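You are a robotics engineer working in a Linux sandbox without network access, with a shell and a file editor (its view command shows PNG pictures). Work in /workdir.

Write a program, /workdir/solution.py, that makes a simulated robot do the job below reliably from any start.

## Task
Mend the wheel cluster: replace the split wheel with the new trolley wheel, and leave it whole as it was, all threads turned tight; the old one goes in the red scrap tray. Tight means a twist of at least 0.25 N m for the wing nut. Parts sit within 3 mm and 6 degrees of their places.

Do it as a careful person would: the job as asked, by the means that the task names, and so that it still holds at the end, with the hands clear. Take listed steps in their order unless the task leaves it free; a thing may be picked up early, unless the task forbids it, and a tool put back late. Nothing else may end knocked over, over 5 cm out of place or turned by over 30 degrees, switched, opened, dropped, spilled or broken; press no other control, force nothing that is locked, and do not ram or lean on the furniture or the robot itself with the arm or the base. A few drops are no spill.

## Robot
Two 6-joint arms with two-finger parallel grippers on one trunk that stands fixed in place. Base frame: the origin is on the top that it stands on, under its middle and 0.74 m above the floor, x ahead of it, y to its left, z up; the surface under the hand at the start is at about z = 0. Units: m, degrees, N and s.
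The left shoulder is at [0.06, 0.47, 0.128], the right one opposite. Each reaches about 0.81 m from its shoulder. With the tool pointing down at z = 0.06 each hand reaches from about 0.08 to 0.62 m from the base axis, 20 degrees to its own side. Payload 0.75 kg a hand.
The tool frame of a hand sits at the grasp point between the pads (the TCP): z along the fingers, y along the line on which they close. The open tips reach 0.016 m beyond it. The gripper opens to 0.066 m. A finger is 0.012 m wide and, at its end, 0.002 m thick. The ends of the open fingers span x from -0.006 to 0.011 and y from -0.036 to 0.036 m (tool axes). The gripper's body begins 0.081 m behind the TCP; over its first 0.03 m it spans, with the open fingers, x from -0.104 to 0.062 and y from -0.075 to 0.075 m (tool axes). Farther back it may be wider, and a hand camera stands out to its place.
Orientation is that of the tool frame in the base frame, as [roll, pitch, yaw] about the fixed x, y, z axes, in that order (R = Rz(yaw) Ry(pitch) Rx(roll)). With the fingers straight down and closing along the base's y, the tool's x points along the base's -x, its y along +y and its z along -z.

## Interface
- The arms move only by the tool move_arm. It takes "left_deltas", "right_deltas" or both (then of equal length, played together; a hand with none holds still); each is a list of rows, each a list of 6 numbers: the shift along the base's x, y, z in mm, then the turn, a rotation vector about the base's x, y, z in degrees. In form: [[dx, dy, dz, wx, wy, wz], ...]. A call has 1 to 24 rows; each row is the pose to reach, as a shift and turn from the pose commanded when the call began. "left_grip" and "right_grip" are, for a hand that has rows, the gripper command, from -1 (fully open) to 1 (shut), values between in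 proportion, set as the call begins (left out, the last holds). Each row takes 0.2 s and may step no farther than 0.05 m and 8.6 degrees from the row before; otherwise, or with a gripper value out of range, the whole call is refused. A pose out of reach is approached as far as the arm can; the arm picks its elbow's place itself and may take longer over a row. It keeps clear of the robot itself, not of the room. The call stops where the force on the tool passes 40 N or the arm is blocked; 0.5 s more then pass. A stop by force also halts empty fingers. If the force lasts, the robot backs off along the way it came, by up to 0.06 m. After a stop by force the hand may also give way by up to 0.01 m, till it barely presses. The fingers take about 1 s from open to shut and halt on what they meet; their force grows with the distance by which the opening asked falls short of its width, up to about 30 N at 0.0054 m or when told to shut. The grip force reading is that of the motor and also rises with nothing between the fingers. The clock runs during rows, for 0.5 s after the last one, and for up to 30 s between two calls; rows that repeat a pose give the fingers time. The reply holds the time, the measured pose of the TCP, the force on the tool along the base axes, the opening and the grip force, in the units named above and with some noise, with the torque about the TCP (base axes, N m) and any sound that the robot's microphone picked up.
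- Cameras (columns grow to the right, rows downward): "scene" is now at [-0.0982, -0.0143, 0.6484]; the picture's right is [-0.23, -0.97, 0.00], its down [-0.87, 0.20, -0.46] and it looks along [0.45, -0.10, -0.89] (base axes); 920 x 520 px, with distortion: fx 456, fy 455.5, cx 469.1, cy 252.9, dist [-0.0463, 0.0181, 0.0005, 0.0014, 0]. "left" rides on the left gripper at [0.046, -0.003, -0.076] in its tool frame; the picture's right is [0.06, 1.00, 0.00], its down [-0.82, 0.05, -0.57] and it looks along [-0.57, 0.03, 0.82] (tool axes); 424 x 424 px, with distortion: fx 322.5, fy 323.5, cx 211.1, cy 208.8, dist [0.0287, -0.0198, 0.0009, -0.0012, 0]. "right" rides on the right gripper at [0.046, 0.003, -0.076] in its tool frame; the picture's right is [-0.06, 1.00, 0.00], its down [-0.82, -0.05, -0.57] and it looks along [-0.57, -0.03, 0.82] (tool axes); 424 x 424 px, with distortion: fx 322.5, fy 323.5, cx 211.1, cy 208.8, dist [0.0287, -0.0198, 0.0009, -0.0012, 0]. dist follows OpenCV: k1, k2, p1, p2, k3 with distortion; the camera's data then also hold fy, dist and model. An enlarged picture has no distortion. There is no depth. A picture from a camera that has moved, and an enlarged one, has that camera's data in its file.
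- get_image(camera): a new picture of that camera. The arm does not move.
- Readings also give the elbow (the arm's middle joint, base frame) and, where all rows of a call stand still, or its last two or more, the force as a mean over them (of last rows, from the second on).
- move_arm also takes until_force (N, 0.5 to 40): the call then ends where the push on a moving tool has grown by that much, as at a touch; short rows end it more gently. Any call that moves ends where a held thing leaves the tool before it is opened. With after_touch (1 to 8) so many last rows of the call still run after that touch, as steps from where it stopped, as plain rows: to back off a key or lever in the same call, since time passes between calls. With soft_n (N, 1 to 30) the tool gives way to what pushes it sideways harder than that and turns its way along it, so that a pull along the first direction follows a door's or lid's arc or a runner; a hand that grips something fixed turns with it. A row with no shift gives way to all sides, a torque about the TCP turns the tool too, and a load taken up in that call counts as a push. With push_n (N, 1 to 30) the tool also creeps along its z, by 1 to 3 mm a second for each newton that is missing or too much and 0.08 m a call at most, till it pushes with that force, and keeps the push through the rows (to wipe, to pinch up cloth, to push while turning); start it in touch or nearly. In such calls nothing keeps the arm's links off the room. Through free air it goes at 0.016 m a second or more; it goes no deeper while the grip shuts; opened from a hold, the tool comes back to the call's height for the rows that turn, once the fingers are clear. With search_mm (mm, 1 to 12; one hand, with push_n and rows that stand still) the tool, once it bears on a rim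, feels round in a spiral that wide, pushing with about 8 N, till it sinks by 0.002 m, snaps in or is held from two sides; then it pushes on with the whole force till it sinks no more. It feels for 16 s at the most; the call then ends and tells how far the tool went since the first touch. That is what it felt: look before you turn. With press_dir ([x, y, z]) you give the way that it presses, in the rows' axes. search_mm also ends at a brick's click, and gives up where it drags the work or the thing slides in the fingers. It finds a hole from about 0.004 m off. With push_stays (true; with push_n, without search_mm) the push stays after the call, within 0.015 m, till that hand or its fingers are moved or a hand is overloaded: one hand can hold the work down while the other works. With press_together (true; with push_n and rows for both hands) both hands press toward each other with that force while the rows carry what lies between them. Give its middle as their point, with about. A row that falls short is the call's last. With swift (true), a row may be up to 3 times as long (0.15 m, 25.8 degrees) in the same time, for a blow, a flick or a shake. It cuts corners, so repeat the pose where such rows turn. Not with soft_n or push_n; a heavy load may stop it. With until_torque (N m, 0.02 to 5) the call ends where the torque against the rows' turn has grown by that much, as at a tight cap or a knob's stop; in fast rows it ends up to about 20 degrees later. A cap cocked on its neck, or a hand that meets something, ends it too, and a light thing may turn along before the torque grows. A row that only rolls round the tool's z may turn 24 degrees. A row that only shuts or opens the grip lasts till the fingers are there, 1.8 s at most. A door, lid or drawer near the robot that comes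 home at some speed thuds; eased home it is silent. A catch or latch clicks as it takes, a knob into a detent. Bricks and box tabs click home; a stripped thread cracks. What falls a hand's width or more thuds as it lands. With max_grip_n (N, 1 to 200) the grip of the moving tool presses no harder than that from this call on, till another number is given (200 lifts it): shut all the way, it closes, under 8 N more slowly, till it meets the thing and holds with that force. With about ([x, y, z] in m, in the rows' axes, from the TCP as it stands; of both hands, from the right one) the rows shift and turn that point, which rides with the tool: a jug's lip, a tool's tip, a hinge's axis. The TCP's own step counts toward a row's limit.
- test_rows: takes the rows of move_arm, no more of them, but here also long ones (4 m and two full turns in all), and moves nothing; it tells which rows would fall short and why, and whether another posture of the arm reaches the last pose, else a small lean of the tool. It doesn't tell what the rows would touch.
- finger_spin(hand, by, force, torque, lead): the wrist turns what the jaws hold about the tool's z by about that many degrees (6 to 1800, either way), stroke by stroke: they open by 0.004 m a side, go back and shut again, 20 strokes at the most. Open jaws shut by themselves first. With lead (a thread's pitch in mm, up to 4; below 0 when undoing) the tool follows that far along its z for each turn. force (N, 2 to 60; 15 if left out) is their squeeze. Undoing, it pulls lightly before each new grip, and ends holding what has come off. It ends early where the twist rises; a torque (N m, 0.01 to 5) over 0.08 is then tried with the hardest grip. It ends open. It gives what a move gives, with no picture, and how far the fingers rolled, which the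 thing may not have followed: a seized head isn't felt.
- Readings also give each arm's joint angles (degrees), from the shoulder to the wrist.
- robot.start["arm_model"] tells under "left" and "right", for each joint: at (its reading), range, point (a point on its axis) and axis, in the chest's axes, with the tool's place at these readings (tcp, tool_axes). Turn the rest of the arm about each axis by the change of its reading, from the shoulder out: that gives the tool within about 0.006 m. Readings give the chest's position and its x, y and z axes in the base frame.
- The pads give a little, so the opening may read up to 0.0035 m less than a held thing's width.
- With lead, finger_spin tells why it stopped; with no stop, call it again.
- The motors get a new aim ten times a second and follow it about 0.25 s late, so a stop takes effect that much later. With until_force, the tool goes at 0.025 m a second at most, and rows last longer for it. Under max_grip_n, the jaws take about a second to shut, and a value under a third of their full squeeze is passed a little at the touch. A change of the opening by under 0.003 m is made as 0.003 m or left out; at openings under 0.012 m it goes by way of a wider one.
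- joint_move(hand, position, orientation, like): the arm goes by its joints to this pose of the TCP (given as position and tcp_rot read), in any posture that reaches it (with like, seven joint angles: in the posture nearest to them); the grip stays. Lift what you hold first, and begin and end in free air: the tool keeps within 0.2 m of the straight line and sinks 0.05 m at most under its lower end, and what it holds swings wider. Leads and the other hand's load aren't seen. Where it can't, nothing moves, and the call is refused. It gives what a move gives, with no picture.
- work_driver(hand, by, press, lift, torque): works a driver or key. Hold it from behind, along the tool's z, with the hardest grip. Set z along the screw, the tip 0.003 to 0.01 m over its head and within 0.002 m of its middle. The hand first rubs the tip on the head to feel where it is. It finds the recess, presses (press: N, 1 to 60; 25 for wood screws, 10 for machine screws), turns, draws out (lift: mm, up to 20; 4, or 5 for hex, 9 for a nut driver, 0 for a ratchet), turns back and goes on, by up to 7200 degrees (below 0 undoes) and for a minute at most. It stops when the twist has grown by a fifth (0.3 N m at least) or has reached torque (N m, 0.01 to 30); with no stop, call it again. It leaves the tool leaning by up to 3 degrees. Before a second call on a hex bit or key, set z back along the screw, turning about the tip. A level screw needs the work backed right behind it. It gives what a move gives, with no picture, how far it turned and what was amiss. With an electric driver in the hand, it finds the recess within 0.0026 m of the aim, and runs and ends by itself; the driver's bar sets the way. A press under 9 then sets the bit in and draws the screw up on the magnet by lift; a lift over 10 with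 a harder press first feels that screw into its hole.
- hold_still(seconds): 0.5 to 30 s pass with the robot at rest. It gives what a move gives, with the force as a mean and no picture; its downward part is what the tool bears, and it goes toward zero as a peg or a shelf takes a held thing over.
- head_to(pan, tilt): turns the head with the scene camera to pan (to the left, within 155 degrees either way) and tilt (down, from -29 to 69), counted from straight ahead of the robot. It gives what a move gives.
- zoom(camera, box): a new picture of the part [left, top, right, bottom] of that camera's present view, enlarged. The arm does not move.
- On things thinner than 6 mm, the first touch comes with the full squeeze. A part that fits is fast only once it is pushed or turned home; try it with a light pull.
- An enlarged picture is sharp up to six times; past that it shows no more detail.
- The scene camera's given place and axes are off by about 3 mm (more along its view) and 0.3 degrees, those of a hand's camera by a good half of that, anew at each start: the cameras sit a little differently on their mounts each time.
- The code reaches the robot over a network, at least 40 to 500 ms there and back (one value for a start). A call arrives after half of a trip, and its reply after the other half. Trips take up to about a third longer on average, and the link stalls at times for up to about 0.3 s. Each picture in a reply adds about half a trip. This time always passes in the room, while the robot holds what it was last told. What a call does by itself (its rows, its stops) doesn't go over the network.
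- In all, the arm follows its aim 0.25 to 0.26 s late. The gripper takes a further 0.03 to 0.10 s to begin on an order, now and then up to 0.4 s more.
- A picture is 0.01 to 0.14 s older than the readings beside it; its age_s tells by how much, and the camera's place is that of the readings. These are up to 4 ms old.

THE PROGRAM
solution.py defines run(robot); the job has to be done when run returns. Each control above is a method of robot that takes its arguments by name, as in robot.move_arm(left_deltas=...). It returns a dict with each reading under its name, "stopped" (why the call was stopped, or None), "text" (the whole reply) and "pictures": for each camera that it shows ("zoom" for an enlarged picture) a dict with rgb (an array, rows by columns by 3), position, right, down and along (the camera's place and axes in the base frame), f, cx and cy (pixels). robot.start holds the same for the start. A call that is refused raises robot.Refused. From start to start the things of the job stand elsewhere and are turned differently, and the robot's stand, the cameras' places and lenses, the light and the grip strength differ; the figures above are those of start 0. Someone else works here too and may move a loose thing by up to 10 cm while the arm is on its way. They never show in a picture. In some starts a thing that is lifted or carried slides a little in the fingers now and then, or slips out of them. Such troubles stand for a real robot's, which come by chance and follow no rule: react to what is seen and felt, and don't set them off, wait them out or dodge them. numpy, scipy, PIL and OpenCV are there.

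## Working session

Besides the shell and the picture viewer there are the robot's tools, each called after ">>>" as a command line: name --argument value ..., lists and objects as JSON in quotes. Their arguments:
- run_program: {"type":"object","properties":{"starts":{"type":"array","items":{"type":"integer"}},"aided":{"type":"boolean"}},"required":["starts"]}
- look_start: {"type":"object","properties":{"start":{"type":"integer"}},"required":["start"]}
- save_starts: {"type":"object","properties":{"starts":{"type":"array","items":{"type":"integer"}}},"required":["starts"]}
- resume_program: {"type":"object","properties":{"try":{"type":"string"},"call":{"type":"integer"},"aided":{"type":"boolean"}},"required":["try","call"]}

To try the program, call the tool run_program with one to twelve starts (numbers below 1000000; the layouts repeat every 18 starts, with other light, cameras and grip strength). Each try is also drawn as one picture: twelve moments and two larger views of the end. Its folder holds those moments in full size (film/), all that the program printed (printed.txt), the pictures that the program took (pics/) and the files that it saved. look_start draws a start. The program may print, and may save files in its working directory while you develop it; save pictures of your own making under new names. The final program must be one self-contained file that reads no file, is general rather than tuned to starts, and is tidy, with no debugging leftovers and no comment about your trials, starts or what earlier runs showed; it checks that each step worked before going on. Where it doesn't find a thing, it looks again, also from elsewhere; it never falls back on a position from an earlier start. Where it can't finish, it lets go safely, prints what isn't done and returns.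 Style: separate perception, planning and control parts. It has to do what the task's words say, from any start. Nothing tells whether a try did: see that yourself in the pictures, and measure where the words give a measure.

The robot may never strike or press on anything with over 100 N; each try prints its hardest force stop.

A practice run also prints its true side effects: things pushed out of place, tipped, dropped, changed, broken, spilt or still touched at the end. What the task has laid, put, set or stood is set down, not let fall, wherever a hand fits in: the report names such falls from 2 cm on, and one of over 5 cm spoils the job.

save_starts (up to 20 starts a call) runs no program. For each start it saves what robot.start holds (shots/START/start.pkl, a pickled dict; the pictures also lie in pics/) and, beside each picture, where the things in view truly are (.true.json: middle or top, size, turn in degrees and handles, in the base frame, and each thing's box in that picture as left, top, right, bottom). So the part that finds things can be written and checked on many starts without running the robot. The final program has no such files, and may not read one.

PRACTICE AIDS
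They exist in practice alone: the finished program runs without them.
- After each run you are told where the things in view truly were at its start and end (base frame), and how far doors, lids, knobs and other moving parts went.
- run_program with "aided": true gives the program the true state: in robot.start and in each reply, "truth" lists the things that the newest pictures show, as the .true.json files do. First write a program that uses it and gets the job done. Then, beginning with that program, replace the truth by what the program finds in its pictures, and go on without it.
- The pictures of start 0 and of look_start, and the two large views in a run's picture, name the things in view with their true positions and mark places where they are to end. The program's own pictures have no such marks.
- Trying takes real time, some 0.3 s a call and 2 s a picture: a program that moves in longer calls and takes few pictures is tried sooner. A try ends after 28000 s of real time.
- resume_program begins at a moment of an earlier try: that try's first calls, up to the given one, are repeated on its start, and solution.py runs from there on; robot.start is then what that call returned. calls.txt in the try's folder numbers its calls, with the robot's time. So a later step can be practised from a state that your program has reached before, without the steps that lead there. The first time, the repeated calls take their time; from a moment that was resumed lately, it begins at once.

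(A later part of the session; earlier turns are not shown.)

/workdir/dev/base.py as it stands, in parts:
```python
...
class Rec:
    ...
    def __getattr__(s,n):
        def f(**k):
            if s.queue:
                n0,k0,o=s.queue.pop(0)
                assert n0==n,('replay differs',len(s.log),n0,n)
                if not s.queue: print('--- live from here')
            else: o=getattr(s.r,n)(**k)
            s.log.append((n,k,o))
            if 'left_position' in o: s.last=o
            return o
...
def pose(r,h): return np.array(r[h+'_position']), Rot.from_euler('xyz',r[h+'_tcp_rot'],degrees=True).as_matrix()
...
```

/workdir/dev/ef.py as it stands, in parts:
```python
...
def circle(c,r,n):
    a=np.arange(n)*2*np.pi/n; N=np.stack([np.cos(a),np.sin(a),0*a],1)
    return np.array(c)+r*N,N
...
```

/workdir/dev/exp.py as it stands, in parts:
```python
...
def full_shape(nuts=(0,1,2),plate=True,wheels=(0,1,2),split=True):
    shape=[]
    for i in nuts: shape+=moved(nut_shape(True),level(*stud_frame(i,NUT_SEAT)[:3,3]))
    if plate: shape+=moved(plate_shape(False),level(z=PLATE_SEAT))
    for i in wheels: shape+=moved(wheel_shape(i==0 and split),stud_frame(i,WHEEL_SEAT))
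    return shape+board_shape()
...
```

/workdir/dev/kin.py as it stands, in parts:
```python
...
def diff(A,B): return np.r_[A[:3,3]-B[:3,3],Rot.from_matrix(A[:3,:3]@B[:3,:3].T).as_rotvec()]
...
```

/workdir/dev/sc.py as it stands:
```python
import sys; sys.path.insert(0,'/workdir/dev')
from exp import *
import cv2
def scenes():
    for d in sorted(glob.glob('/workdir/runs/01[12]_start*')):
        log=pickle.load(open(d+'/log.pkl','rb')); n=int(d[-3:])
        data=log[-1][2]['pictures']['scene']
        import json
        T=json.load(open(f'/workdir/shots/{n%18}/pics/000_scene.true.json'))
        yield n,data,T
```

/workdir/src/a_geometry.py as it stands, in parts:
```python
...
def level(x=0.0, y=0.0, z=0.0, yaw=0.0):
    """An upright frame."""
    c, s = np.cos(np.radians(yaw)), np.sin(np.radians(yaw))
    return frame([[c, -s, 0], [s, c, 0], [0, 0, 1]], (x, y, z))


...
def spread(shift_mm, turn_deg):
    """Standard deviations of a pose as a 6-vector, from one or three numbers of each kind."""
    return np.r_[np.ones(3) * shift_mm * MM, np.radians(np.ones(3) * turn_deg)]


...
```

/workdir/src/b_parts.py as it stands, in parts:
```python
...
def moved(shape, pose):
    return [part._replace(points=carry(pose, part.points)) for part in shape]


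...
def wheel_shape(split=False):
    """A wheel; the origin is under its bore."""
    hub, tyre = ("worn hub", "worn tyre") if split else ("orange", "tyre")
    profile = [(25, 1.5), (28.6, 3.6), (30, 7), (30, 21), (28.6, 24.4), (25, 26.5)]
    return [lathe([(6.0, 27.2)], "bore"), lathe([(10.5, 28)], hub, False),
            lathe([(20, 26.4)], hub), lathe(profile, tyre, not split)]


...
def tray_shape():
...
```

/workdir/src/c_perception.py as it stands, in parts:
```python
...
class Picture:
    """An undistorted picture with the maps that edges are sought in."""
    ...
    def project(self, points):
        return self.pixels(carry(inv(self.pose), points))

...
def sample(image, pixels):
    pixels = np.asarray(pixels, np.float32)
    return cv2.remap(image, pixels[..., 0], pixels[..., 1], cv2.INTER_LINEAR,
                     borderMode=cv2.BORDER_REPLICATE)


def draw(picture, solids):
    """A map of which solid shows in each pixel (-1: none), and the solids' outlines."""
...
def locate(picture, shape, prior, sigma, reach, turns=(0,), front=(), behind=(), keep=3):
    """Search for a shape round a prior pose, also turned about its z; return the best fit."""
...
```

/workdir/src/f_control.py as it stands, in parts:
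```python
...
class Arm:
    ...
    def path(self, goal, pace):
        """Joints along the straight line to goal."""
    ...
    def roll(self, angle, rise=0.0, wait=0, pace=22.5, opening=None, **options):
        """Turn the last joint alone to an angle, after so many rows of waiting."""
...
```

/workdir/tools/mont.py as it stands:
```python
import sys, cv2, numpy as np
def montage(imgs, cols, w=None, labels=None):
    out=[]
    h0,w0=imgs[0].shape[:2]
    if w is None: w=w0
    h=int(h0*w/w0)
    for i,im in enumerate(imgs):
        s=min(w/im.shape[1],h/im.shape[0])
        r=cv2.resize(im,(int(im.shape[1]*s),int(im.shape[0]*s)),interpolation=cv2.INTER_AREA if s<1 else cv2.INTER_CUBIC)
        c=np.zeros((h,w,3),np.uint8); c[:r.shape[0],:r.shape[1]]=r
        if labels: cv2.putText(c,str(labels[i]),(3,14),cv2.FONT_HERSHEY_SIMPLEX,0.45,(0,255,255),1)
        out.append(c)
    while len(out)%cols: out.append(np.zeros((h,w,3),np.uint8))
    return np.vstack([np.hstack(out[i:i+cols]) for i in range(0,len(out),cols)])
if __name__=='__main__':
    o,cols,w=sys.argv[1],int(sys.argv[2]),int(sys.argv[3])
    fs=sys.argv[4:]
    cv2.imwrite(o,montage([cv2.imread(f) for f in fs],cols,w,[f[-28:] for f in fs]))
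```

```bash
cd /workdir; cat >> dev/sc.py <<'EOF'
def truths(T):
    th=T['things']; sp=[t for t in th if t['name']=='split wheel'][0]['centre']; pl=[t for t in th if t['name']=='star plate'][0]
    yaw=pl['yaw']+90; C=level(sp[0],sp[1],0,yaw)@level(.06)
    w=[t for t in th if t['name']=='trolley wheel' and t['centre'][2]<.02][0]; tr_=[t for t in th if t['name']=='scrap tray'][0]
    return C,level(*w['centre'][:2]),level(*tr_['centre'][:2],0,tr_['yaw'])
EOF
cat > dev/t3.py <<'EOF'
from sc import *
names=list(TONES); acc={}
for n,data,T in scenes():
    try: C,W,Tr=truths(T)
    except Exception as e: print(n,'no truth'); continue
    p=Picture(data)
    f=locate(p,full_shape(),C,spread((6,6,3),(.4,.4,1)),.01)
    fix=f.pose@inv(C)
    sol=moved(full_shape(),f.pose)+moved(wheel_shape(),fix@W)+moved(tray_shape(),fix@Tr)
    lab,_=draw(p,sol)
    g=np.stack(np.meshgrid(np.arange(.1,.35,.01),np.arange(-.3,.3,.01)),-1).reshape(-1,2); white=np.median(sample(p.rgb,p.project(np.c_[g,0*g[:,0]])[None])[0],0)
    L=np.log((p.rgb+4)/(white+4)); F=np.dstack([L[...,0]-L[...,1],L[...,1]-L[...,2],L.mean(2)])
    for nm in names:
        idx=[i for i,s in enumerate(sol) if np.allclose(s.tone,TONES[nm])]
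        m=np.isin(lab,idx)
        if nm not in('brass','orange'): m=cv2.erode(m.astype(np.uint8),np.ones((3,3)))>0
        if m.sum()>5: acc.setdefault(nm,[]).append(np.percentile(F[m],[15,50,85],axis=0))
    print(n,'%.2f %d'%(f.support,f.count),gap(f.pose,C)[:3]*1000,np.degrees(gap(f.pose,C)[3:]),white)
for nm,a in acc.items():
    a=np.array(a); print('%-10s'%nm,'u',a[:,:,0].mean(0),'min/max med',a[:,1,0].min().round(2),a[:,1,0].max().round(2),' v',a[:,:,1].mean(0),a[:,1,1].min().round(2),a[:,1,1].max().round(2),' l',a[:,:,2].mean(0))
EOF
cd dev; time python3 t3.py
```

```text
Traceback (most recent call last):
  File "/workdir/dev/t3.py", line 3, in <module>
    for n,data,T in scenes():
                    ~~~~~~^^
  File "/workdir/dev/sc.py", line 7, in scenes
    data=log[-1][2]['pictures']['scene']
         ~~~~~~~~~~~~~~~~~~~~~~^^^^^^^^^
KeyError: 'scene'

real	0m0.592s
user	0m0.560s
sys	0m0.103s
```

```bash
cd /workdir/dev; sed -i "s/data=log\[-1\]\[2\]\['pictures'\]\['scene'\]/data=[o for m,k,o in log if m=='get_image'][-1]['pictures']['scene']/" sc.py; time python3 t3.py
```

```text
108 0.91 343 [ 1.51 -2.02 -5.7 ] [-0.12  0.29  0.02] [125.27 127.74 125.42]
109 0.88 292 [-8.02 -0.47 -0.57] [-0.11  0.37  0.14] [136.77 143.23 146.44]
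110 0.89 288 [ 2.87  0.02 -4.05] [0.07 0.29 0.07] [131.54 134.76 134.92]
111 0.93 298 [ 3.4  -4.32 -4.22] [-0.33  0.18 -0.22] [151.91 158.97 163.68]
112 0.90 295 [-2.46  3.47 -0.02] [-0.06  0.33  0.12] [143.06 149.05 155.34]
113 0.93 333 [-1.64  1.85 -0.34] [ 0.14  0.26 -0.04] [185.98 156.95 139.4 ]
114 0.87 284 [ 0.87 -1.29 -1.07] [-0.21  0.25  0.08] [133.12 128.59 124.03]
115 0.81 249 [3.08 4.17 1.01] [-0.03  0.06  0.5 ] [137.22 138.7  138.73]
116 0.90 332 [ 1.5   1.91 -4.48] [-0.18  0.25  0.23] [139.69 136.42 129.55]
117 0.87 279 [ 4.23 -1.92 -4.83] [-0.27  0.09 -0.04] [134.81 146.88 160.87]
118 0.89 277 [2.12 3.6  0.04] [-0.01  0.18  0.07] [135.31 132.98 127.52]
119 0.84 254 [-5.98 -4.41 -2.24] [-0.2   0.44 -0.14] [139.09 148.65 157.51]
120 0.91 319 [4.29 1.99 2.39] [ 0.07 -0.04 -0.24] [118.28 120.01 120.41]
121 0.90 310 [ 3.93 -4.33 -1.58] [-0.12  0.16 -0.19] [129.75 127.9  124.87]
122 0.91 330 [-0.34  2.05  1.04] [-0.23  0.02 -0.11] [116.   113.08 109.53]
123 0.85 286 [4.45 6.63 0.04] [0.28 0.18 0.2 ] [157.11 159.14 157.72]
124 0.91 308 [ 2.9  -3.04 -1.05] [-0.11  0.09 -0.19] [129.51 131.92 133.66]
125 0.95 330 [ 3.24  3.47 -0.93] [-0.03  0.08  0.55] [144.19 142.66 140.84]
wood       u [0.15 0.17 0.19] min/max med 0.15 0.18  v [0.24 0.27 0.29] 0.22 0.28  l [-0.64 -0.44 -0.3 ]
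blue       u [-0.39 -0.36 -0.27] min/max med -0.39 -0.19  v [-0.53 -0.51 -0.45] -0.52 -0.38  l [-0.98 -0.82 -0.74]
brass      u [-0.08  0.12  0.2 ] min/max med 0.09 0.14  v [-0.12  0.27  0.49] 0.17 0.33  l [-1.3  -0.96 -0.58]
steel      u [0.04 0.06 0.08] min/max med 0.03 0.07  v [0.03 0.08 0.13] 0.04 0.12  l [-0.5  -0.25 -0.1 ]
tyre       u [-0.03 -0.01  0.02] min/max med -0.02 -0.0  v [-0.07 -0.05 -0.03] -0.06 -0.04  l [-0.83 -0.46 -0.33]
orange     u [0.27 0.52 0.6 ] min/max med 0.36 0.55  v [0.11 0.45 0.67] 0.17 0.55  l [-0.84 -0.61 -0.48]
worn tyre  u [0.05 0.07 0.11] min/max med 0.06 0.09  v [0.04 0.07 0.14] 0.05 0.08  l [-1.46 -1.16 -1.02]
worn hub   u [0.19 0.21 0.24] min/max med 0.14 0.25  v [0.08 0.13 0.19] 0.06 0.19  l [-1.46 -1.3  -1.17]
black      u [-0.17 -0.03 -0.  ] min/max med -0.06 -0.0  v [-0.37 -0.11 -0.04] -0.13 -0.08  l [-1.81 -1.26 -1.14]
bore       u [0.79 0.93 1.03] min/max med 0.7 1.16  v [0.87 1.05 1.21] 0.6 1.49  l [-2.14 -1.96 -1.61]
red        u [0.74 0.86 1.  ] min/max med 0.74 0.96  v [0.01 0.03 0.05] 0.01 0.05  l [-1.25 -0.86 -0.75]
real	0m3.618s
user	0m3.736s
sys	0m0.111s
```

```bash
cd /workdir; cp -r src dev/src_old
cat > src/a_geometry.py <<'EOF'
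"""Mend the wheel cluster: exchange the split wheel for the new one.

The wing nuts and the star plate are taken off and laid on the table, the split wheel goes to
the scrap tray, the new wheel goes on its axle, and plate and nuts are put back and tightened.

Parts of this file:
  geometry     rigid frames
  part models  the shapes of the parts, as stacks of convex solids, and how to hold them
  perception   fits those shapes to the edges in pictures; keeps track of what lies where
  arm model    kinematics, and the calibration of true against read poses
  planning     grips, places, viewpoints and routes that are in reach and clear
  control      friction-compensated motion of one arm
  the job      the steps, each with its check

Lengths are in metres and angles in degrees, unless a name says otherwise.
"""
import itertools
from collections import namedtuple
from functools import lru_cache, partial

import cv2
import numpy as np
from scipy.optimize import least_squares
from scipy.spatial.transform import Rotation

MM = 1e-3
inv = np.linalg.inv
norm = np.linalg.norm


class Trouble(Exception):
    """A step could not be done."""


class Lost(Trouble):
    """A thing is not where it was thought to be."""


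# ======================================================================== geometry

def frame(rotation=None, origin=(0, 0, 0)):
    pose = np.eye(4)
    if rotation is not None:
        pose[:3, :3] = rotation
    pose[:3, 3] = origin
    return pose


def level(x=0.0, y=0.0, z=0.0, yaw=0.0):
    """An upright frame."""
    c, s = np.cos(np.radians(yaw)), np.sin(np.radians(yaw))
    return frame([[c, -s, 0], [s, c, 0], [0, 0, 1]], (x, y, z))


def rotation_by(vector):
    """The rotation matrix of a rotation vector in radians."""
    return cv2.Rodrigues(np.asarray(vector, float))[0]


def pitched(angle):
    return frame(rotation_by([0, np.radians(angle), 0]))


def nudge(step):
    """The frame of a 6-vector: a shift and a rotation vector in radians."""
    return frame(rotation_by(step[3:]), step[:3])


def gap(goal, pose):
    """The shift and the rotation vector (radians) from pose to goal, in their parent's axes."""
    turn = Rotation.from_matrix(goal[:3, :3] @ pose[:3, :3].T).as_rotvec()
    return np.r_[goal[:3, 3] - pose[:3, 3], turn]


def apart(pose, other):
    """The distance and the angle between two frames."""
    step = gap(pose, other)
    return norm(step[:3]), np.degrees(norm(step[3:]))


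def between(start, end, share):
    step = gap(end, start) * share
    return frame(rotation_by(step[3:]) @ start[:3, :3], start[:3, 3] + step[:3])


def carry(pose, points):
    return np.asarray(points) @ pose[:3, :3].T + pose[:3, 3]


def raised(pose, height):
    return level(z=height) @ pose


def bearing(vector):
    return np.degrees(np.arctan2(vector[1], vector[0]))


def heading(pose):
    return bearing(pose[:, 0])


def lean(pose):
    """The angle between a frame's z and the vertical."""
    return np.degrees(np.arccos(np.clip(pose[2, 2], -1, 1)))


def upright(pose):
    """The frame, set upright by the shortest turn."""
    axis = np.cross(pose[:3, 2], [0, 0, 1])
    turn = axis / max(norm(axis), 1e-9) * np.radians(lean(pose))
    return frame(rotation_by(turn) @ pose[:3, :3], pose[:3, 3])


def wrap(angle, period=360.0):
    return (angle + period / 2) % period - period / 2


def spread(shift_mm, turn_deg):
    """Standard deviations of a pose as a 6-vector, from one or three numbers of each kind."""
    return np.r_[np.ones(3) * shift_mm * MM, np.radians(np.ones(3) * turn_deg)]


def pointing_down(place, yaw):
    """A tool pose with the fingers down and the hand's camera on the side that yaw names."""
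    return level(*place, yaw) @ np.diag([1.0, -1.0, -1.0, 1.0])
EOF
cat > src/b_parts.py <<'EOF'


# ===================================================================== part models
# A shape is a list of convex solids, those that hide others first. A solid's tone is how it
# should look (warmth, lightness); only solids marked as traced have edges that are fitted.

Solid = namedtuple("Solid", "points tone traced")

TONES = {
    "table": (0.0, 0.0), "wood": (0.20, -0.08), "blue": (-0.32, -0.16), "brass": (0.36, -0.12),
    "steel": (0.0, -0.02), "tyre": (-0.04, -0.10), "orange": (0.48, -0.12),
    "worn tyre": (0.02, -0.26), "worn hub": (0.22, -0.26), "black": (0.0, -0.36),
    "bore": (0.22, -0.40), "red": (0.36, -0.18),
}

STUD_CIRCLE, STUD_BEARINGS = 0.060, (180.0, 60.0, -60.0)
WHEEL_SEAT, PLATE_SEAT, NUT_SEAT, THREAD_TOP, STUD_TOP = 0.033, 0.062, 0.065, 0.073, 0.076
THREAD_PITCH = 1.25 * MM
TRAY_INSIDE, TRAY_FLOOR, TRAY_RIM = 0.060, 0.004, 0.030
FINGER_REACH, FULL_OPENING = 0.0165, 0.066


def solid(points_mm, tone, traced=True):
    return Solid(np.asarray(points_mm, float) * MM, TONES[tone], traced)


def lathe(profile_mm, tone, traced=True, at=(0, 0)):
    """A solid of revolution from (radius, height) pairs."""
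    angles = np.linspace(0, 2 * np.pi, 48, endpoint=False)
    return solid([(at[0] + r * np.cos(a), at[1] + r * np.sin(a), z)
                  for r, z in profile_mm for a in angles], tone, traced)


def moved(shape, pose):
    return [part._replace(points=carry(pose, part.points)) for part in shape]


def backdrop(shape):
    """The shape as something that only hides or lies behind what is fitted."""
    return [part._replace(traced=False) for part in shape]


def corners(shape):
    return np.vstack([part.points for part in shape])


def stud_frame(index, z=0.0):
    """The frame of a stud in the cluster's frame, with x pointing outward."""
    return level(yaw=STUD_BEARINGS[index]) @ level(x=STUD_CIRCLE, z=z)


def nut_shape():
    """The wing nut; the origin is under its hub and the wings lie along y."""
    wing = [(7.5, 3.4), (12.9, 4.8), (18.4, 12.8), (18.7, 15), (18.2, 17.3), (16.8, 19.3),
            (14.6, 20.3), (12.3, 20.1), (10.2, 19), (6.5, 11)]
    wings = [solid([(x, side * r, z) for r, z in wing for x in (-1.5, 1.5)], "brass") for side in (1, -1)]
    return wings + [lathe([(7.85, 0), (7.85, 11.2)], "brass")]


def star_shape():
    """The sheet of the star plate and of the carrier; its arms lie at STUD_BEARINGS."""
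    edge = [(8, 19.8), (66, 12.9), (70, 11.6), (73, 9.2), (75, 5.8), (75.7, 2.5)]
    arm = solid([(x, side * y, z) for x, y in edge for side in (1, -1) for z in (0, 3)], "blue")
    arms = [moved([arm], level(yaw=angle))[0] for angle in STUD_BEARINGS]
    return [lathe([(26, 0), (26, 3)], "blue", False)] + arms


def plate_shape():
    """The star plate; the origin is under its knob."""
    return [lathe([(13, 3), (13, 19.5), (11.5, 21)], "black")] + star_shape()


def wheel_shape(split=False):
    """A wheel; the origin is under its bore."""
    hub, tyre = ("worn hub", "worn tyre") if split else ("orange", "tyre")
    profile = [(25, 1.5), (28.6, 3.6), (30, 7), (30, 21), (28.6, 24.4), (25, 26.5)]
    return [lathe([(6.0, 27.2)], "bore"), lathe([(10.5, 28)], hub, False),
            lathe([(20, 26.4)], hub), lathe(profile, tyre), lathe([(10.5, 0)], hub, False)]


def stand_layers(wheels):
    """What stays of the cluster, with good wheels on the given studs, as (height, shape) pairs.

    The cluster's origin is on the table under the carrier's middle.
    """
    ticks = np.linspace(-1, 1, 9)
    rim = [(s, t) for s in (1, -1) for t in ticks] + [(t, s) for s in (1, -1) for t in ticks]
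    board = solid([(90 * x, 100 * y, z) for x, y in rim for z in (1, 12)], "wood")
    screws = [lathe([(3.4, 14.8)], "steel", at=(78 * s, 88 * t)) for s in (1, -1) for t in (1, -1)]
    stud = lathe([(4, 65), (4, 73), (3, 76)], "steel")
    axle = lathe([(5, 32), (5, 62)], "steel", False)
    layers = [(-0.01, screws + [board]), (0.029, backdrop(moved(star_shape(), level(z=0.029)))),
              (0.035, [lathe([(10.5, 32), (10.5, 62)], "steel", False)])]
    for index in range(3):
        layers += [(0.063, moved([stud], stud_frame(index))), (0.030, moved([axle], stud_frame(index)))]
    return layers + [(WHEEL_SEAT, moved(wheel_shape(), stud_frame(index, WHEEL_SEAT))) for index in wheels]


def stacked(layers):
    """One shape from (height, shape) pairs, as seen from above."""
    return [part for _, shape in sorted(layers, key=lambda layer: -layer[0]) for part in shape]


def tray_shape():
    wall = solid([(x, y, z) for x in (60, 65) for y in (-57, 57) for z in (0, 30)], "red")
    shape = [solid([(x, y, z) for x in (-60, 60) for y in (-60, 60) for z in (0, 4)], "red", False)]
    for angle in range(0, 360, 90):
        shape += moved([wall, lathe([(7, 0), (7, 30)], "red", False, at=(57, 57))], level(yaw=angle))
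    return shape


def finger_shape(opening):
    """Both fingers in the tool's frame, as the hand's camera sees them."""
    half, tip = opening / 2 / MM, FINGER_REACH / MM
    shape = []
    for side in (1, -1):
        blade = [(x, side * (half + out), tip - back) for back in (0, 62)
                 for x in (8.8 + 0.25 * back, -1.4 - 0.169 * back) for out in (0, 1 + 0.24 * back)]
        knuckle = [(x, side * (half + out), z) for x in (-12, 28) for out in (1, 40) for z in (-50, -62)]
        shape += [solid(knuckle, "black", False), solid(blade, "black")]
    return shape


@lru_cache
def hand_points(opening):
    """Points on the fingertips, the fingers and the body of a hand, in the tool's frame."""
    half, tip = opening / 2 / MM, FINGER_REACH / MM

    def section(back):
        return [(x, side * (half + out), tip - back) for side in (1, -1)
                for x in np.linspace(-2 - 0.18 * back, 9 + 0.25 * back, 4)
                for out in np.linspace(0, 2 + 0.25 * back, 3)]

    fingers = [point for back in range(12, 63, 8) for point in section(back)]
    fingers += [(x, side * (half + out), -50) for x in (-12, 8, 28) for out in (0, 13, 26, 40) for side in (1, -1)]
    body = list(itertools.product(np.linspace(-104, 62, 11), np.linspace(-75, 75, 10), (-81, -111)))
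    body += [(64, y, -63) for y in (-21, 0, 21)]
    return [np.array(points) * MM for points in (section(0) + section(5), fingers, body)]


# A grip closes along the part's x (0), y (1) or any diameter (None), at a height over the part's
# origin, and with that point at `pad` in the tool's frame.
Grip = namedtuple("Grip", "axis height pad width opening cost")

# colour: bounds of log(red/green), log(green/blue) and log brightness, against the table's.
# period: the turn about z that leaves the part alike (0: any). leans: how it may come to lie.
Kind = namedtuple("Kind", "shape radius middle colour period leans grips")

BLUE = ((-2, -2, -3), (-0.18, -0.3, 1))
WING_TIPS = Grip(1, 0.015, (0.002, 0, 0.005), 0.0355, 0.050, 0.0)
TYRE = Grip(None, 0.014, (0.003, 0, 0.008), 0.059, FULL_OPENING, 0.0)

NUT = Kind(nut_shape(), 0.019, 0.008, ((-0.02, 0.36, -2), (0.38, 2, 1)), 180, (0, 45, 90, 126),
           (WING_TIPS, Grip(0, 0.006, (0.003, 0, 0.0125), 0.015, 0.030, 3.0)))
PLATE = Kind(plate_shape(), 0.076, 0.003, BLUE, 120, (0, 18),
             (Grip(None, 0.013, (0.003, 0, 0.010), 0.025, 0.045, 0.0),))
WHEEL = Kind(wheel_shape(), 0.030, 0.020, ((0.35, 0.28, -1.5), (2, 2, 1)), 0, (0, 25, 55, 90), (TYRE,))
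SPLIT_WHEEL = WHEEL._replace(shape=wheel_shape(split=True), colour=((0, -0.03, -3), (0.35, 0.3, -0.85)))
TRAY = Kind(tray_shape(), 0.090, 0.015, ((0.55, -0.2, -3), (3, 0.22, 1)), 90, (0,), ())
CLUSTER = Kind(stacked(stand_layers(range(3)) + [(PLATE_SEAT, moved(plate_shape(), level(z=PLATE_SEAT)))]),
               0.135, 0.062, BLUE, 360, (0,), ())
EOF
cat > src/c_perception.py <<'EOF'


# ====================================================================== perception

View = namedtuple("View", "picture front behind")     # with the solids before and behind the subject
Edges = namedtuple("Edges", "points normals cues")
Fit = namedtuple("Fit", "pose covariance support count")


class Picture:
    """An undistorted picture with the maps that edges are sought in."""

    def __init__(self, data):
        self.focal = np.array([data["f"], data.get("fy", data["f"])], float)
        self.centre = np.array([data["cx"], data["cy"]], float)
        rgb = np.asarray(data["rgb"], np.float32)
        self.height, self.width = rgb.shape[:2]
        if data.get("dist") is not None:
            lens = np.array([[self.focal[0], 0, self.centre[0]],
                             [0, self.focal[1], self.centre[1]], [0, 0, 1]])
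            maps = cv2.initUndistortRectifyMap(lens, np.array(data["dist"], float), None, lens,
                                               (self.width, self.height), cv2.CV_32FC1)
            rgb = cv2.remap(rgb, *maps, cv2.INTER_LINEAR, borderMode=cv2.BORDER_REPLICATE)
        axes = Rotation.from_matrix(np.column_stack([data["right"], data["down"], data["along"]]))
        self.pose = frame(axes.as_matrix(), data["position"])
        self.rgb = cv2.GaussianBlur(rgb, (0, 0), 0.6)
        total = self.rgb.sum(2) + 25
        self.tones = np.dstack([(self.rgb[..., 0] - self.rgb[..., 2]) / total, 0.2 * np.log(total)])

    def pixels(self, points):
        """Where points that are given in the camera's frame lie in the picture."""
        return points[..., :2] / np.maximum(points[..., 2:], 1e-3) * self.focal + self.centre

    def project(self, points):
        return self.pixels(carry(inv(self.pose), points))

    def holds(self, pixels, margin=3):
        return ((pixels > margin) & (pixels < [self.width - 1 - margin, self.height - 1 - margin])).all(-1)

    def ray(self, pixel):
        return self.pose[:3, :3] @ np.r_[(np.asarray(pixel) - self.centre) / self.focal, 1]

    def scale_at(self, point):
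        """Pixels per metre."""
        return self.focal[0] / norm(point - self.pose[:3, 3])

    def colours(self, known):
        """log(red/green), log(green/blue) and log brightness, each against the bare table's."""
        spots = self.project(np.array(list(itertools.product(
            np.arange(0.05, 0.36, 0.01), np.arange(-0.34, 0.35, 0.01), [0]))))
        spots = tuple(spots[self.holds(spots)].astype(int).T[::-1])
        bare = self.rgb[spots][draw(self, known)[0][spots] < 0]
        white = np.median(bare if len(bare) > 20 else self.rgb.reshape(-1, 3), axis=0)
        red, green, blue = np.log((self.rgb + 4) / (white + 4)).transpose(2, 0, 1)
        return np.dstack([red - green, green - blue, (red + green + blue) / 3])


def sample(image, pixels):
    pixels = np.asarray(pixels, np.float32)
    return cv2.remap(image, pixels[..., 0], pixels[..., 1], cv2.INTER_LINEAR,
                     borderMode=cv2.BORDER_REPLICATE)


def disc(radius):
    return cv2.getStructuringElement(cv2.MORPH_ELLIPSE, (2 * round(radius) + 1,) * 2)


def draw(picture, solids):
    """A map of which solid shows in each pixel (-1: none), and the solids' outlines."""
    labels = np.full((picture.height, picture.width), -1, np.int16)
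    to_camera, outlines = inv(picture.pose), {}
    for index in reversed(range(len(solids))):
        seen = carry(to_camera, solids[index].points)
        ahead = seen[:, 2] > 0.012
        if ahead.sum() < 3:
            continue
        pixels = picture.pixels(seen[ahead])
        hull = cv2.convexHull(pixels.astype(np.float32), returnPoints=False).ravel()
        cv2.fillConvexPoly(labels, np.round(pixels[hull] * 16).astype(np.int32), index, shift=4)
        outlines[index] = solids[index].points[ahead][hull], pixels[hull]
    return labels, outlines


def visible_edges(view, shape, pose, spacing=4.0):
    """Points along the outlines of the shape that should show, in the shape's own frame."""
    picture, solids = view.picture, backdrop(view.front) + moved(shape, pose) + backdrop(view.behind)
    labels, outlines = draw(picture, solids)
    tones = np.array([part.tone for part in solids] + [TONES["table"]])
    found = [(np.zeros((0, 3)), np.zeros((0, 2)), np.zeros((0, 2)))]
    for index, (outline, pixels) in outlines.items():
        if not solids[index].traced:
            continue
        sides = np.roll(pixels, -1, 0) - pixels
        lengths = np.clip(norm(sides, axis=1), 1e-6, 400)
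        ends = np.cumsum(lengths)
        count = int(np.clip(ends[-1] / spacing, 12, 400))
        along = (np.arange(count) + 0.5) * ends[-1] / count
        side = np.searchsorted(ends, along)
        share = 1 - (ends[side] - along) / lengths[side]
        points = outline[side] + share[:, None] * (np.roll(outline, -1, 0) - outline)[side]
        spots = picture.project(points)
        normals = sides[side][:, ::-1] * [1, -1]
        normals /= norm(normals, axis=1, keepdims=True) + 1e-9
        keep = picture.holds(spots, 4)
        points, spots, normals = points[keep], spots[keep], normals[keep]
        inner, outer, clear = (labels[tuple(np.round(spots + d * normals).astype(int).T[::-1])]
                               for d in (-1.2, 1.7, 3.4))
        cues = tones[index] - tones[outer]
        keep = ((inner == index) & ((outer > index) | (outer < 0)) & ((clear > index) | (clear < 0))
                & (norm(cues, axis=1) > 0.075))
        found.append((points[keep], normals[keep], cues[keep]))
    points, normals, cues = (np.vstack(column) for column in zip(*found))
    return Edges(carry(inv(pose), points), normals, cues)


def edge_strength(step, cues):
    """How much of the expected step in tone there is, from -1 to 1."""
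    size = norm(cues, axis=-1)
    return np.clip((step * cues).sum(-1) / size / (0.05 + 0.2 * size), -1, 1)


def find_edges(picture, edges, pose, reach):
    """Each point's nearest edge of the expected kind along its normal, and whether it has one."""
    spots = picture.project(carry(pose, edges.points))

    def profile(image, offsets):
        return sample(image, spots[:, None] + offsets[..., None] * edges.normals[:, None])

    offsets = np.arange(-reach - 1.5, reach + 1.6, 0.5)
    tones = profile(picture.tones, offsets[None])
    steps, offsets = tones[:, :-6] - tones[:, 6:], offsets[3:-3]
    size = norm(edges.cues, axis=1)[:, None]
    score = np.minimum((steps * edges.cues[:, None]).sum(-1) / size, 1.2 * size)
    best = np.argmax(score * np.exp(-0.5 * (offsets / reach) ** 2), axis=1)
    good = edge_strength(steps[np.arange(len(best)), best], edges.cues) > 0.35
    fine = np.arange(-2, 2.1, 0.5)
    colours = profile(picture.rgb, offsets[best][:, None] + fine)
    ramp = (colours * (colours[:, :1] - colours[:, -1:])).sum(2)
    weights = np.maximum(-np.diff(ramp), 0) ** 2
    shift = offsets[best] + weights @ (fine[:-1] + 0.25) / (weights.sum(1) + 1e-9)
    return spots + shift[:, None] * edges.normals, good


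def edge_errors(picture, edges, targets, pose):
    """The pixels from each point to its edge, and how a change of the pose moves the point."""
    to_camera = inv(picture.pose) @ pose
    seen = carry(to_camera, edges.points)
    pull = edges.normals * picture.focal / seen[:, 2:]
    pull = np.c_[pull, -(pull * seen[:, :2]).sum(1) / seen[:, 2]] @ to_camera[:3, :3]
    return ((targets - picture.pixels(seen)) * edges.normals).sum(1), np.c_[pull, np.cross(edges.points, pull)]


def refine(views, shape, pose, prior, sigma, first_reach=7):
    """Fit a shape's pose to the edges in the views. sigma is the prior's spread in its own axes."""
    for reach in [*np.geomspace(first_reach, 2, round(3 * np.log(first_reach / 2)) + 1), 2]:
        sets = [(view.picture, visible_edges(view, shape, pose)) for view in views]
        sets = [(picture, edges, *find_edges(picture, edges, pose, reach))
                for picture, edges in sets if len(edges.points) >= 12]
        if not sets:
            return Fit(pose, np.diag(sigma ** 2), 0.0, 0)
        good = np.concatenate([entry[3] for entry in sets])
        for _ in range(4):
            errors, slopes = map(np.concatenate, zip(*(edge_errors(*entry[:3], pose) for entry in sets)))
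            weights = good / (1 + (errors / (0.3 * reach)) ** 2) / (0.45 * reach) ** 2
            covariance = inv(slopes.T @ (slopes * weights[:, None]) + np.diag(sigma ** -2.0))
            off_prior = gap(inv(prior) @ pose, np.eye(4))
            pose = pose @ nudge(covariance @ (slopes.T @ (weights * errors) - off_prior / sigma ** 2))
    matched = good & (np.abs(errors) < 1.2)
    return Fit(pose, covariance, matched.mean(), int(matched.sum()))


def rough_poses(view, shape, guesses, reach):
    """Slide each guess over the picture by up to reach; return (match, guess), the best first."""
    picture = view.picture
    span = reach * picture.scale_at(guesses[0][:3, 3])
    stride = max(2.0, span / 20)
    blurred = cv2.GaussianBlur(picture.tones, (0, 0), 0.7 * stride)
    slope = np.stack(np.gradient(blurred, axis=(1, 0)), axis=2) * -2.5 * stride
    ticks = np.arange(-np.ceil(span / stride), np.ceil(span / stride) + 1) * stride
    shifts = np.stack(np.meshgrid(ticks, ticks), -1).reshape(-1, 2)
    matches = []
    for guess in guesses:
        edges = visible_edges(view, shape, guess)
        edges = Edges(*(column[::1 + len(column) // 160] for column in edges))
        if len(edges.points) < 12:
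            continue
        points = carry(guess, edges.points)
        spots = np.round(picture.project(points)[None] + shifts[:, None]).astype(int)
        inside = picture.holds(spots, 0)
        spots[~inside] = 0
        steps = (slope[spots[..., 1], spots[..., 0]] * edges.normals[..., None]).sum(2)
        scores = (edge_strength(steps, edges.cues) * inside).mean(1)
        depth = np.median(carry(inv(picture.pose), points)[:, 2])
        for _ in range(2):
            best = shifts[np.argmax(scores)]
            shift = picture.pose[:3, :2] @ (best / picture.focal) * depth
            matches.append((scores.max(), frame(origin=shift) @ guess, guess))
            scores[norm(shifts - best, axis=1) < 4 * stride] = -1
    return [match[1:] for match in sorted(matches, key=lambda match: -match[0])]


def merit(fit):
    return fit.count * fit.support ** 2


def locate(views, shape, guesses, sigma, reach, tries=3, first_reach=7):
    """Search for a shape within reach of each of the guessed poses; return the best fit."""
    fits = [Fit(guesses[0], np.diag(sigma ** 2), 0.0, 0)]
    for view in views:
        for start, guess in rough_poses(view, shape, guesses, reach)[:tries]:
            fits.append(refine(views, shape, start, guess, sigma, first_reach))
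    return max(fits, key=merit)


def attitudes(kind):
    """The ways in which a kind of thing may lie, as frames about its middle."""
    step = 30 if kind.radius < 0.05 else 15
    spins = range(0, kind.period, step) if kind.period else [0]
    ways = [level(yaw=spin) for spin in spins]
    for angle in kind.leans[1:]:
        if kind is NUT:
            spins = (-20, 0, 20) if angle == 90 else (0,)
        ways += [level(yaw=side) @ pitched(angle) @ level(yaw=spin)
                 for side in range(0, 360, 60 if kind is PLATE else 30) for spin in spins]
    return [way @ level(z=-kind.middle) for way in ways]


def identify(views, kind, point, reach):
    """Fit a thing that lies in any way with its middle near a point."""
    guesses = [frame(origin=point) @ way for way in attitudes(kind)]
    loose = len(kind.leans) > 1
    sigma = spread(reach / MM / 2, 20) if loose else spread((30, 30, 4), (0.3, 0.3, 15))
    first_reach = max(7, 0.16 * kind.radius * views[0].picture.scale_at(point))
    return locate(views, kind.shape, guesses, sigma, reach, 10 if loose else 4, first_reach)


def colour_patches(picture, kind, known):
    """The middles of patches in a kind's colour that no known solid accounts for, largest first."""
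    alike = [i for i, part in enumerate(known) if part.tone in {own.tone for own in kind.shape}]
    explained = cv2.dilate(np.isin(draw(picture, known)[0], alike).astype(np.uint8), disc(3))
    mask = cv2.inRange(picture.colours(known), *kind.colour) * (explained == 0)
    _, _, stats, middles = cv2.connectedComponentsWithStats(cv2.morphologyEx(mask, cv2.MORPH_CLOSE, disc(2)))
    areas = stats[1:, cv2.CC_STAT_AREA]
    return [middles[1 + i] for i in np.argsort(-areas) if areas[i] >= 5]


def darkest_wheel(picture, cluster):
    """The stud that carries the split wheel, whose tyre is far darker than the good ones."""
    angles = np.radians(np.r_[np.arange(-130, 131, 10)])
    ring = np.c_[0.025 * np.cos(angles), 0.025 * np.sin(angles), np.full(len(angles), 0.0595)]
    rings = [picture.project(carry(cluster @ stud_frame(index), ring)) for index in range(3)]
    return int(np.argmin(np.median(sample(picture.tones, rings)[..., 1], axis=1)))
EOF
cat > src/c_world.py <<'EOF'


class Relief:
    """A map of how high things stand over the table, also grown by several margins."""

    CELL, CORNER, SIZE = 2 * MM, np.array([-0.2, -0.66]), (440, 660)
    MARGINS = np.array([0, 2, 4, 6, 10, 14]) * MM
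    POLE = [lathe([(52, 62)], "black"), lathe([(35, 1000)], "black")]

    def __init__(self, solids, clutter):
        heights = np.zeros(self.SIZE, np.float32)
        for part in sorted(solids + self.POLE, key=lambda part: part.points[:, 2].max()):
            cells = np.round((part.points[:, :2] - self.CORNER)[:, ::-1] / self.CELL * 16).astype(np.int32)
            cv2.fillConvexPoly(heights, cv2.convexHull(cells), float(part.points[:, 2].max()), shift=4)
        self.heights = np.maximum(heights, clutter)
        self.grown = np.dstack([cv2.dilate(self.heights, disc(margin / self.CELL)) + margin
                                for margin in self.MARGINS])

    @classmethod
    def cell_points(cls):
        cells = np.stack(np.indices(cls.SIZE), -1) * cls.CELL + cls.CORNER
        return np.dstack([cells, np.zeros(cls.SIZE)])

    def under(self, points):
        """The heights under the points, one for each margin."""
        cells = np.round((points[..., :2] - self.CORNER) / self.CELL).astype(int)
        return self.grown[tuple(np.clip(cells, 0, np.subtract(self.SIZE, 1)).T)]

    def room(self, points):
        """The widest margin that all points keep; negative if one lies within something."""
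        kept = (points[:, 2:] >= self.under(points)).all(0).sum()
        return self.MARGINS[kept - 1] if kept else -1.0

    def meet(self, picture, pixel, height):
        """Where a pixel's ray comes down to that height over what stands there, if in reach."""
        points = picture.pose[:3, 3] + np.arange(0.05, 1.2, 0.002)[:, None] * picture.ray(pixel)
        points = points[points[:, 2] < 0.1]
        floors = self.under(points)[:, 0]
        for point, floor in zip(points, floors):
            if point[2] <= floor + height:
                return point if floor < 0.09 and -0.1 < point[0] < 0.62 and abs(point[1]) < 0.6 else None
        return None


def clutter_heights(picture, known):
    """Whatever is neither bare table nor known, as a steep bank from its near edge on."""
    colours = cv2.GaussianBlur(picture.colours(known), (0, 0), 0.8)
    lightness = colours[..., 2]
    marked = ((norm(colours[..., :2], axis=2) > 0.2) | (lightness < -0.8)
              | (cv2.medianBlur(lightness.clip(-2, 2), 5) - cv2.blur(lightness, (15, 15)) < -0.12))
    marked &= cv2.dilate((draw(picture, known)[0] >= 0).astype(np.uint8), disc(9)) == 0
    cells = Relief.cell_points()
    spots = picture.project(cells)
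    mask = (sample(marked.astype(np.uint8), spots) > 0) | ~picture.holds(spots, 0)
    mask &= (cells[..., 0] > 0.085) | (np.abs(cells[..., 1]) > 0.085)
    mask = cv2.morphologyEx(mask.astype(np.uint8), cv2.MORPH_CLOSE, disc(14))
    mask = cv2.dilate(cv2.morphologyEx(mask, cv2.MORPH_OPEN, disc(8)), disc(6))
    return np.minimum(2.6 * Relief.CELL * cv2.distanceTransform(mask, cv2.DIST_L2, 5), 0.25)


class Thing:
    """A part that can be moved. fitted: it sits on the cluster. lost: its pose is only its last."""

    def __init__(self, name, kind, pose, fitted=False):
        self.name, self.kind, self.pose, self.fitted = name, kind, pose, fitted
        self.lost = False

    @property
    def solids(self):
        return moved(self.kind.shape, self.pose)

    @property
    def middle(self):
        return carry(self.pose, [0, 0, self.kind.middle])


class World:
    """What lies where. The cluster, as first seen, fixes the frame of all poses."""

    def __init__(self):
        self.cluster, self.stand, self.things = np.eye(4), [], []
        self.clutter = np.zeros(Relief.SIZE, np.float32)
        self.reliefs = {}

    def set_cluster(self, pose, split_stud):
        self.cluster = pose
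        good = [index for index in range(3) if index != split_stud]
        self.stand = [(height, moved(shape, pose)) for height, shape in stand_layers(good)]

    def add(self, *description, **state):
        self.things.append(Thing(*description, **state))
        return self.things[-1]

    def present(self, without):
        return [thing for thing in self.things if thing is not without and not thing.lost]

    def layers(self, without=None):
        """All that is known; only what belongs to the cluster and can't turn on it is traced."""
        return self.stand + [
            (thing.pose[2, 3], thing.solids if thing.fitted and thing.kind is not NUT else backdrop(thing.solids))
            for thing in self.present(without)]

    def solids(self, without=None):
        return stacked(self.layers(without))

    def view(self, picture, thing, height, fingers=()):
        """A picture of a thing whose origin is at that height, with what hides and what backs it."""
        layers = self.layers(thing)
        front = stacked([layer for layer in layers if layer[0] > height + 0.005])
        return View(picture, [*fingers, *front], stacked([layer for layer in layers if layer[0] <= height + 0.005]))

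    def relief(self, without=None):
        key = (len(self.stand), id(self.clutter), *(thing.pose.tobytes() for thing in self.present(without)))
        if key not in self.reliefs:
            self.reliefs = dict(list(self.reliefs.items())[-2:])
            self.reliefs[key] = Relief(self.solids(without), self.clutter)
        return self.reliefs[key]

    def over_board(self, pose):
        return bool(self.stand) and norm((pose - self.cluster)[:2, 3]) < 0.1
EOF
cat > dev/exp.py <<'EOF'
import sys; sys.path.insert(0,'/workdir/dev')
from dbg import *
from base import Rec
globals().update({k:v for k,v in load_src().items() if not k.startswith('__')})
EOF
cat > dev/dbg.py <<'EOF'
import sys,glob,pickle; sys.path.insert(0,'/workdir/tools')
from mont import montage
import numpy as np, cv2
np.set_printoptions(precision=2,suppress=True,linewidth=190)
G={}
def load_src(upto='z'):
    for f in sorted(glob.glob('/workdir/src/*.py')):
        if f.split('/')[-1][0]<=upto: exec(compile(open(f).read(),f,'exec'),G)
    return G
def bgr(pic,sc=1): return cv2.resize((255*(pic.rgb[:,:,::-1].clip(0,255)/255)**.75).astype(np.uint8),None,fx=sc,fy=sc,interpolation=cv2.INTER_CUBIC)
def overlay(g,view,shape,pose,sc=2,img=None):
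    pic=view.picture
    if img is None: img=bgr(pic,sc)
    e=g['visible_edges'](view,shape,pose)
    if len(e.points)==0: return img
    t,good=g['find_edges'](pic,e,pose,2); uv=pic.project(g['carry'](pose,e.points)); ok=good&(np.abs(((t-uv)*e.normals).sum(1))<1.2)
    for u,o in zip(uv,ok): cv2.circle(img,(int((u[0]+.5)*sc*8-4),int((u[1]+.5)*sc*8-4)),7,(0,255,0) if o else (0,0,255),-1,cv2.LINE_AA,3)
    return img
EOF
cat > dev/t4.py <<'EOF'
from sc import *
import time
ims=[]; worlds={}
for n,data,T in scenes():
    C,W,Tr=truths(T); p=Picture(data); w=World(); out=[]; t0=time.time()
    for kind,true in ((CLUSTER,C),(TRAY,Tr),(WHEEL,W)):
        best=None
        for k,px in enumerate(colour_patches(p,kind,w.solids())[:5]):
            pt=w.relief().meet(p,px,kind.middle)
            if pt is None: continue
            f=identify([w.view(p,None,0)],kind._replace(leans=(0,)),pt,.03)
            if best is None or merit(f)>merit(best): best=f; kk=k
            if f.support>.7: break
        f=best
        if kind is CLUSTER:
            C2=level(*f.pose[:2,3],0,heading(f.pose)); p.pose=C2@inv(f.pose)@p.pose; s=darkest_wheel(p,C2); w.set_cluster(C2,s); off=C2@inv(C)
            w.add('plate',PLATE,C2@level(z=PLATE_SEAT),fitted=True); w.add('split',SPLIT_WHEEL,C2@stud_frame(s,WHEEL_SEAT),fitted=True)
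            for i in range(3): w.add('nut',NUT,C2@stud_frame(i,NUT_SEAT),fitted=True)
            out.append('C#%d %.2f %d split%d %s %.1f'%(kk,f.support,f.count,s,gap(C2,C)[:2]*1000,wrap(heading(C2)-heading(C))))
        else:
            w.add('x',kind,f.pose); out.append('#%d %.2f %d %s'%(kk,f.support,f.count,gap(f.pose,off@true)[:3]*1000))
    w.clutter=clutter_heights(p,w.solids()); print(n,' | '.join(out),'%.1fs'%(time.time()-t0))
    top=sample(bgr(p),p.project(Relief.cell_points())); h=w.relief().heights
    for lv,c in ((.001,(0,255,255)),(.1,(0,128,255)),(.24,(0,0,255))):
        cv2.drawContours(top,cv2.findContours((h>lv).astype(np.uint8),cv2.RETR_LIST,cv2.CHAIN_APPROX_NONE)[0],-1,c,1)
    for t in T['things']:
        if 'leaflet' in t['name']:
            Lf=level(*t['centre'][:2],0,t['yaw']+90); q=carry(Lf,[(-.048,-.21,0),(-.048,.21,0),(.048,.21,0),(.048,-.21,0)]); print(t['size']) if n==108 else 0
            cv2.polylines(top,[((q[:,:2]-Relief.CORNER)[:,::-1]/Relief.CELL).astype(np.int32)],True,(0,255,0),1)
    ims.append(top[::-1,::-1].copy())
cv2.imwrite('/workdir/view/clut.png',montage(ims,4,480,range(108,126)))
EOF
cd dev; time python3 t4.py
```

```text
108 C#0 0.85 300 split0 [ 1.39 -2.03] 0.0 | #0 0.99 72 [  4.71  -5.71 -11.33] | #0 1.00 63 [-0.29  0.57  0.06] 1.6s
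[0.42, 0.193, 0.265]
109 C#0 0.83 248 split0 [-8.33 -0.54] 0.1 | #0 1.00 61 [  3.45  -5.07 -10.24] | #0 0.98 53 [ 0.12  0.1  -0.54] 1.2s
110 C#0 0.85 251 split0 [2.83 0.  ] 0.1 | #0 1.00 52 [ 4.63 -3.59 -8.34] | #0 1.00 56 [-0.6   0.58  0.69] 1.1s
111 C#0 0.86 256 split0 [ 3.23 -4.35] -0.2 | #0 1.00 50 [ 4.95 -3.08 -7.14] | #0 1.00 54 [-0.39  0.53 -0.97] 1.0s
112 C#0 0.86 253 split0 [-2.64  3.44] 0.1 | #0 1.00 49 [ 5.46 -3.05 -8.77] | #0 0.96 54 [-0.8  -0.21  1.31] 1.1s
113 C#0 0.87 291 split0 [-1.82  1.78] -0.1 | #0 1.00 62 [ 4.51 -3.78 -8.77] | #0 1.00 54 [-0.58  0.22 -0.1 ] 1.3s
114 C#0 0.83 247 split0 [ 0.77 -1.3 ] 0.1 | #0 1.00 49 [ 6.23 -4.78 -8.97] | #0 1.00 52 [-0.04  0.39 -0.81] 1.4s
115 C#0 0.81 225 split0 [2.89 4.15] 0.5 | #0 1.00 53 [ 3.22 -3.46 -9.18] | #0 0.98 49 [-0.48 -0.1  -0.54] 1.2s
116 C#0 0.87 297 split0 [1.41 1.9 ] 0.2 | #0 0.99 73 [ 3.15 -2.68 -9.72] | #0 0.95 60 [-0.68 -0.46 -0.08] 1.4s
117 C#0 0.82 242 split0 [ 4.27 -1.85] -0.0 | #0 0.98 58 [ 3.25 -2.69 -8.45] | #0 0.96 47 [-0.15  0.1  -0.58] 1.3s
118 C#0 0.85 241 split0 [1.85 3.49] 0.1 | #0 1.00 53 [ 4.22 -1.38 -8.84] | #0 1.00 55 [ 0.32 -0.64  0.43] 1.4s
119 C#0 0.81 219 split0 [-5.66 -4.4 ] -0.1 | #0 0.98 45 [ 5.3  -5.97 -8.  ] | #0 1.00 54 [-0.98 -0.19  0.34] 1.2s
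120 C#0 0.86 281 split0 [3.97 1.91] -0.2 | #0 0.97 60 [  5.32  -4.51 -10.13] | #0 1.00 54 [0.17 0.95 0.23] 1.3s
121 C#0 0.84 269 split0 [ 3.86 -4.31] -0.2 | #0 0.98 59 [ 5.6  -4.49 -9.52] | #0 1.00 54 [ 0.77 -0.38 -0.92] 1.4s
122 C#0 0.86 288 split0 [-0.65  2.01] -0.1 | #0 1.00 72 [  2.57  -3.1  -10.86] | #0 1.00 56 [-0.89 -0.12  1.  ] 1.1s
123 C#0 0.84 256 split0 [4.54 6.58] 0.2 | #0 1.00 51 [ 5.11  2.45 -9.2 ] | #1 0.98 43 [ 0.8  -0.04 -1.27] 1.5s
124 C#0 0.86 269 split0 [ 2.64 -3.1 ] -0.2 | #0 0.95 63 [ 3.22 -1.73 -8.37] | #0 1.00 59 [-0.73 -0.5   0.32] 1.3s
125 C#0 0.87 278 split0 [2.95 3.43] 0.6 | #0 0.95 61 [ 6.03 -5.97 -9.45] | #0 1.00 62 [-1.29  0.66  0.53] 1.4s
real	0m25.947s
user	0m25.497s
sys	0m0.465s
```

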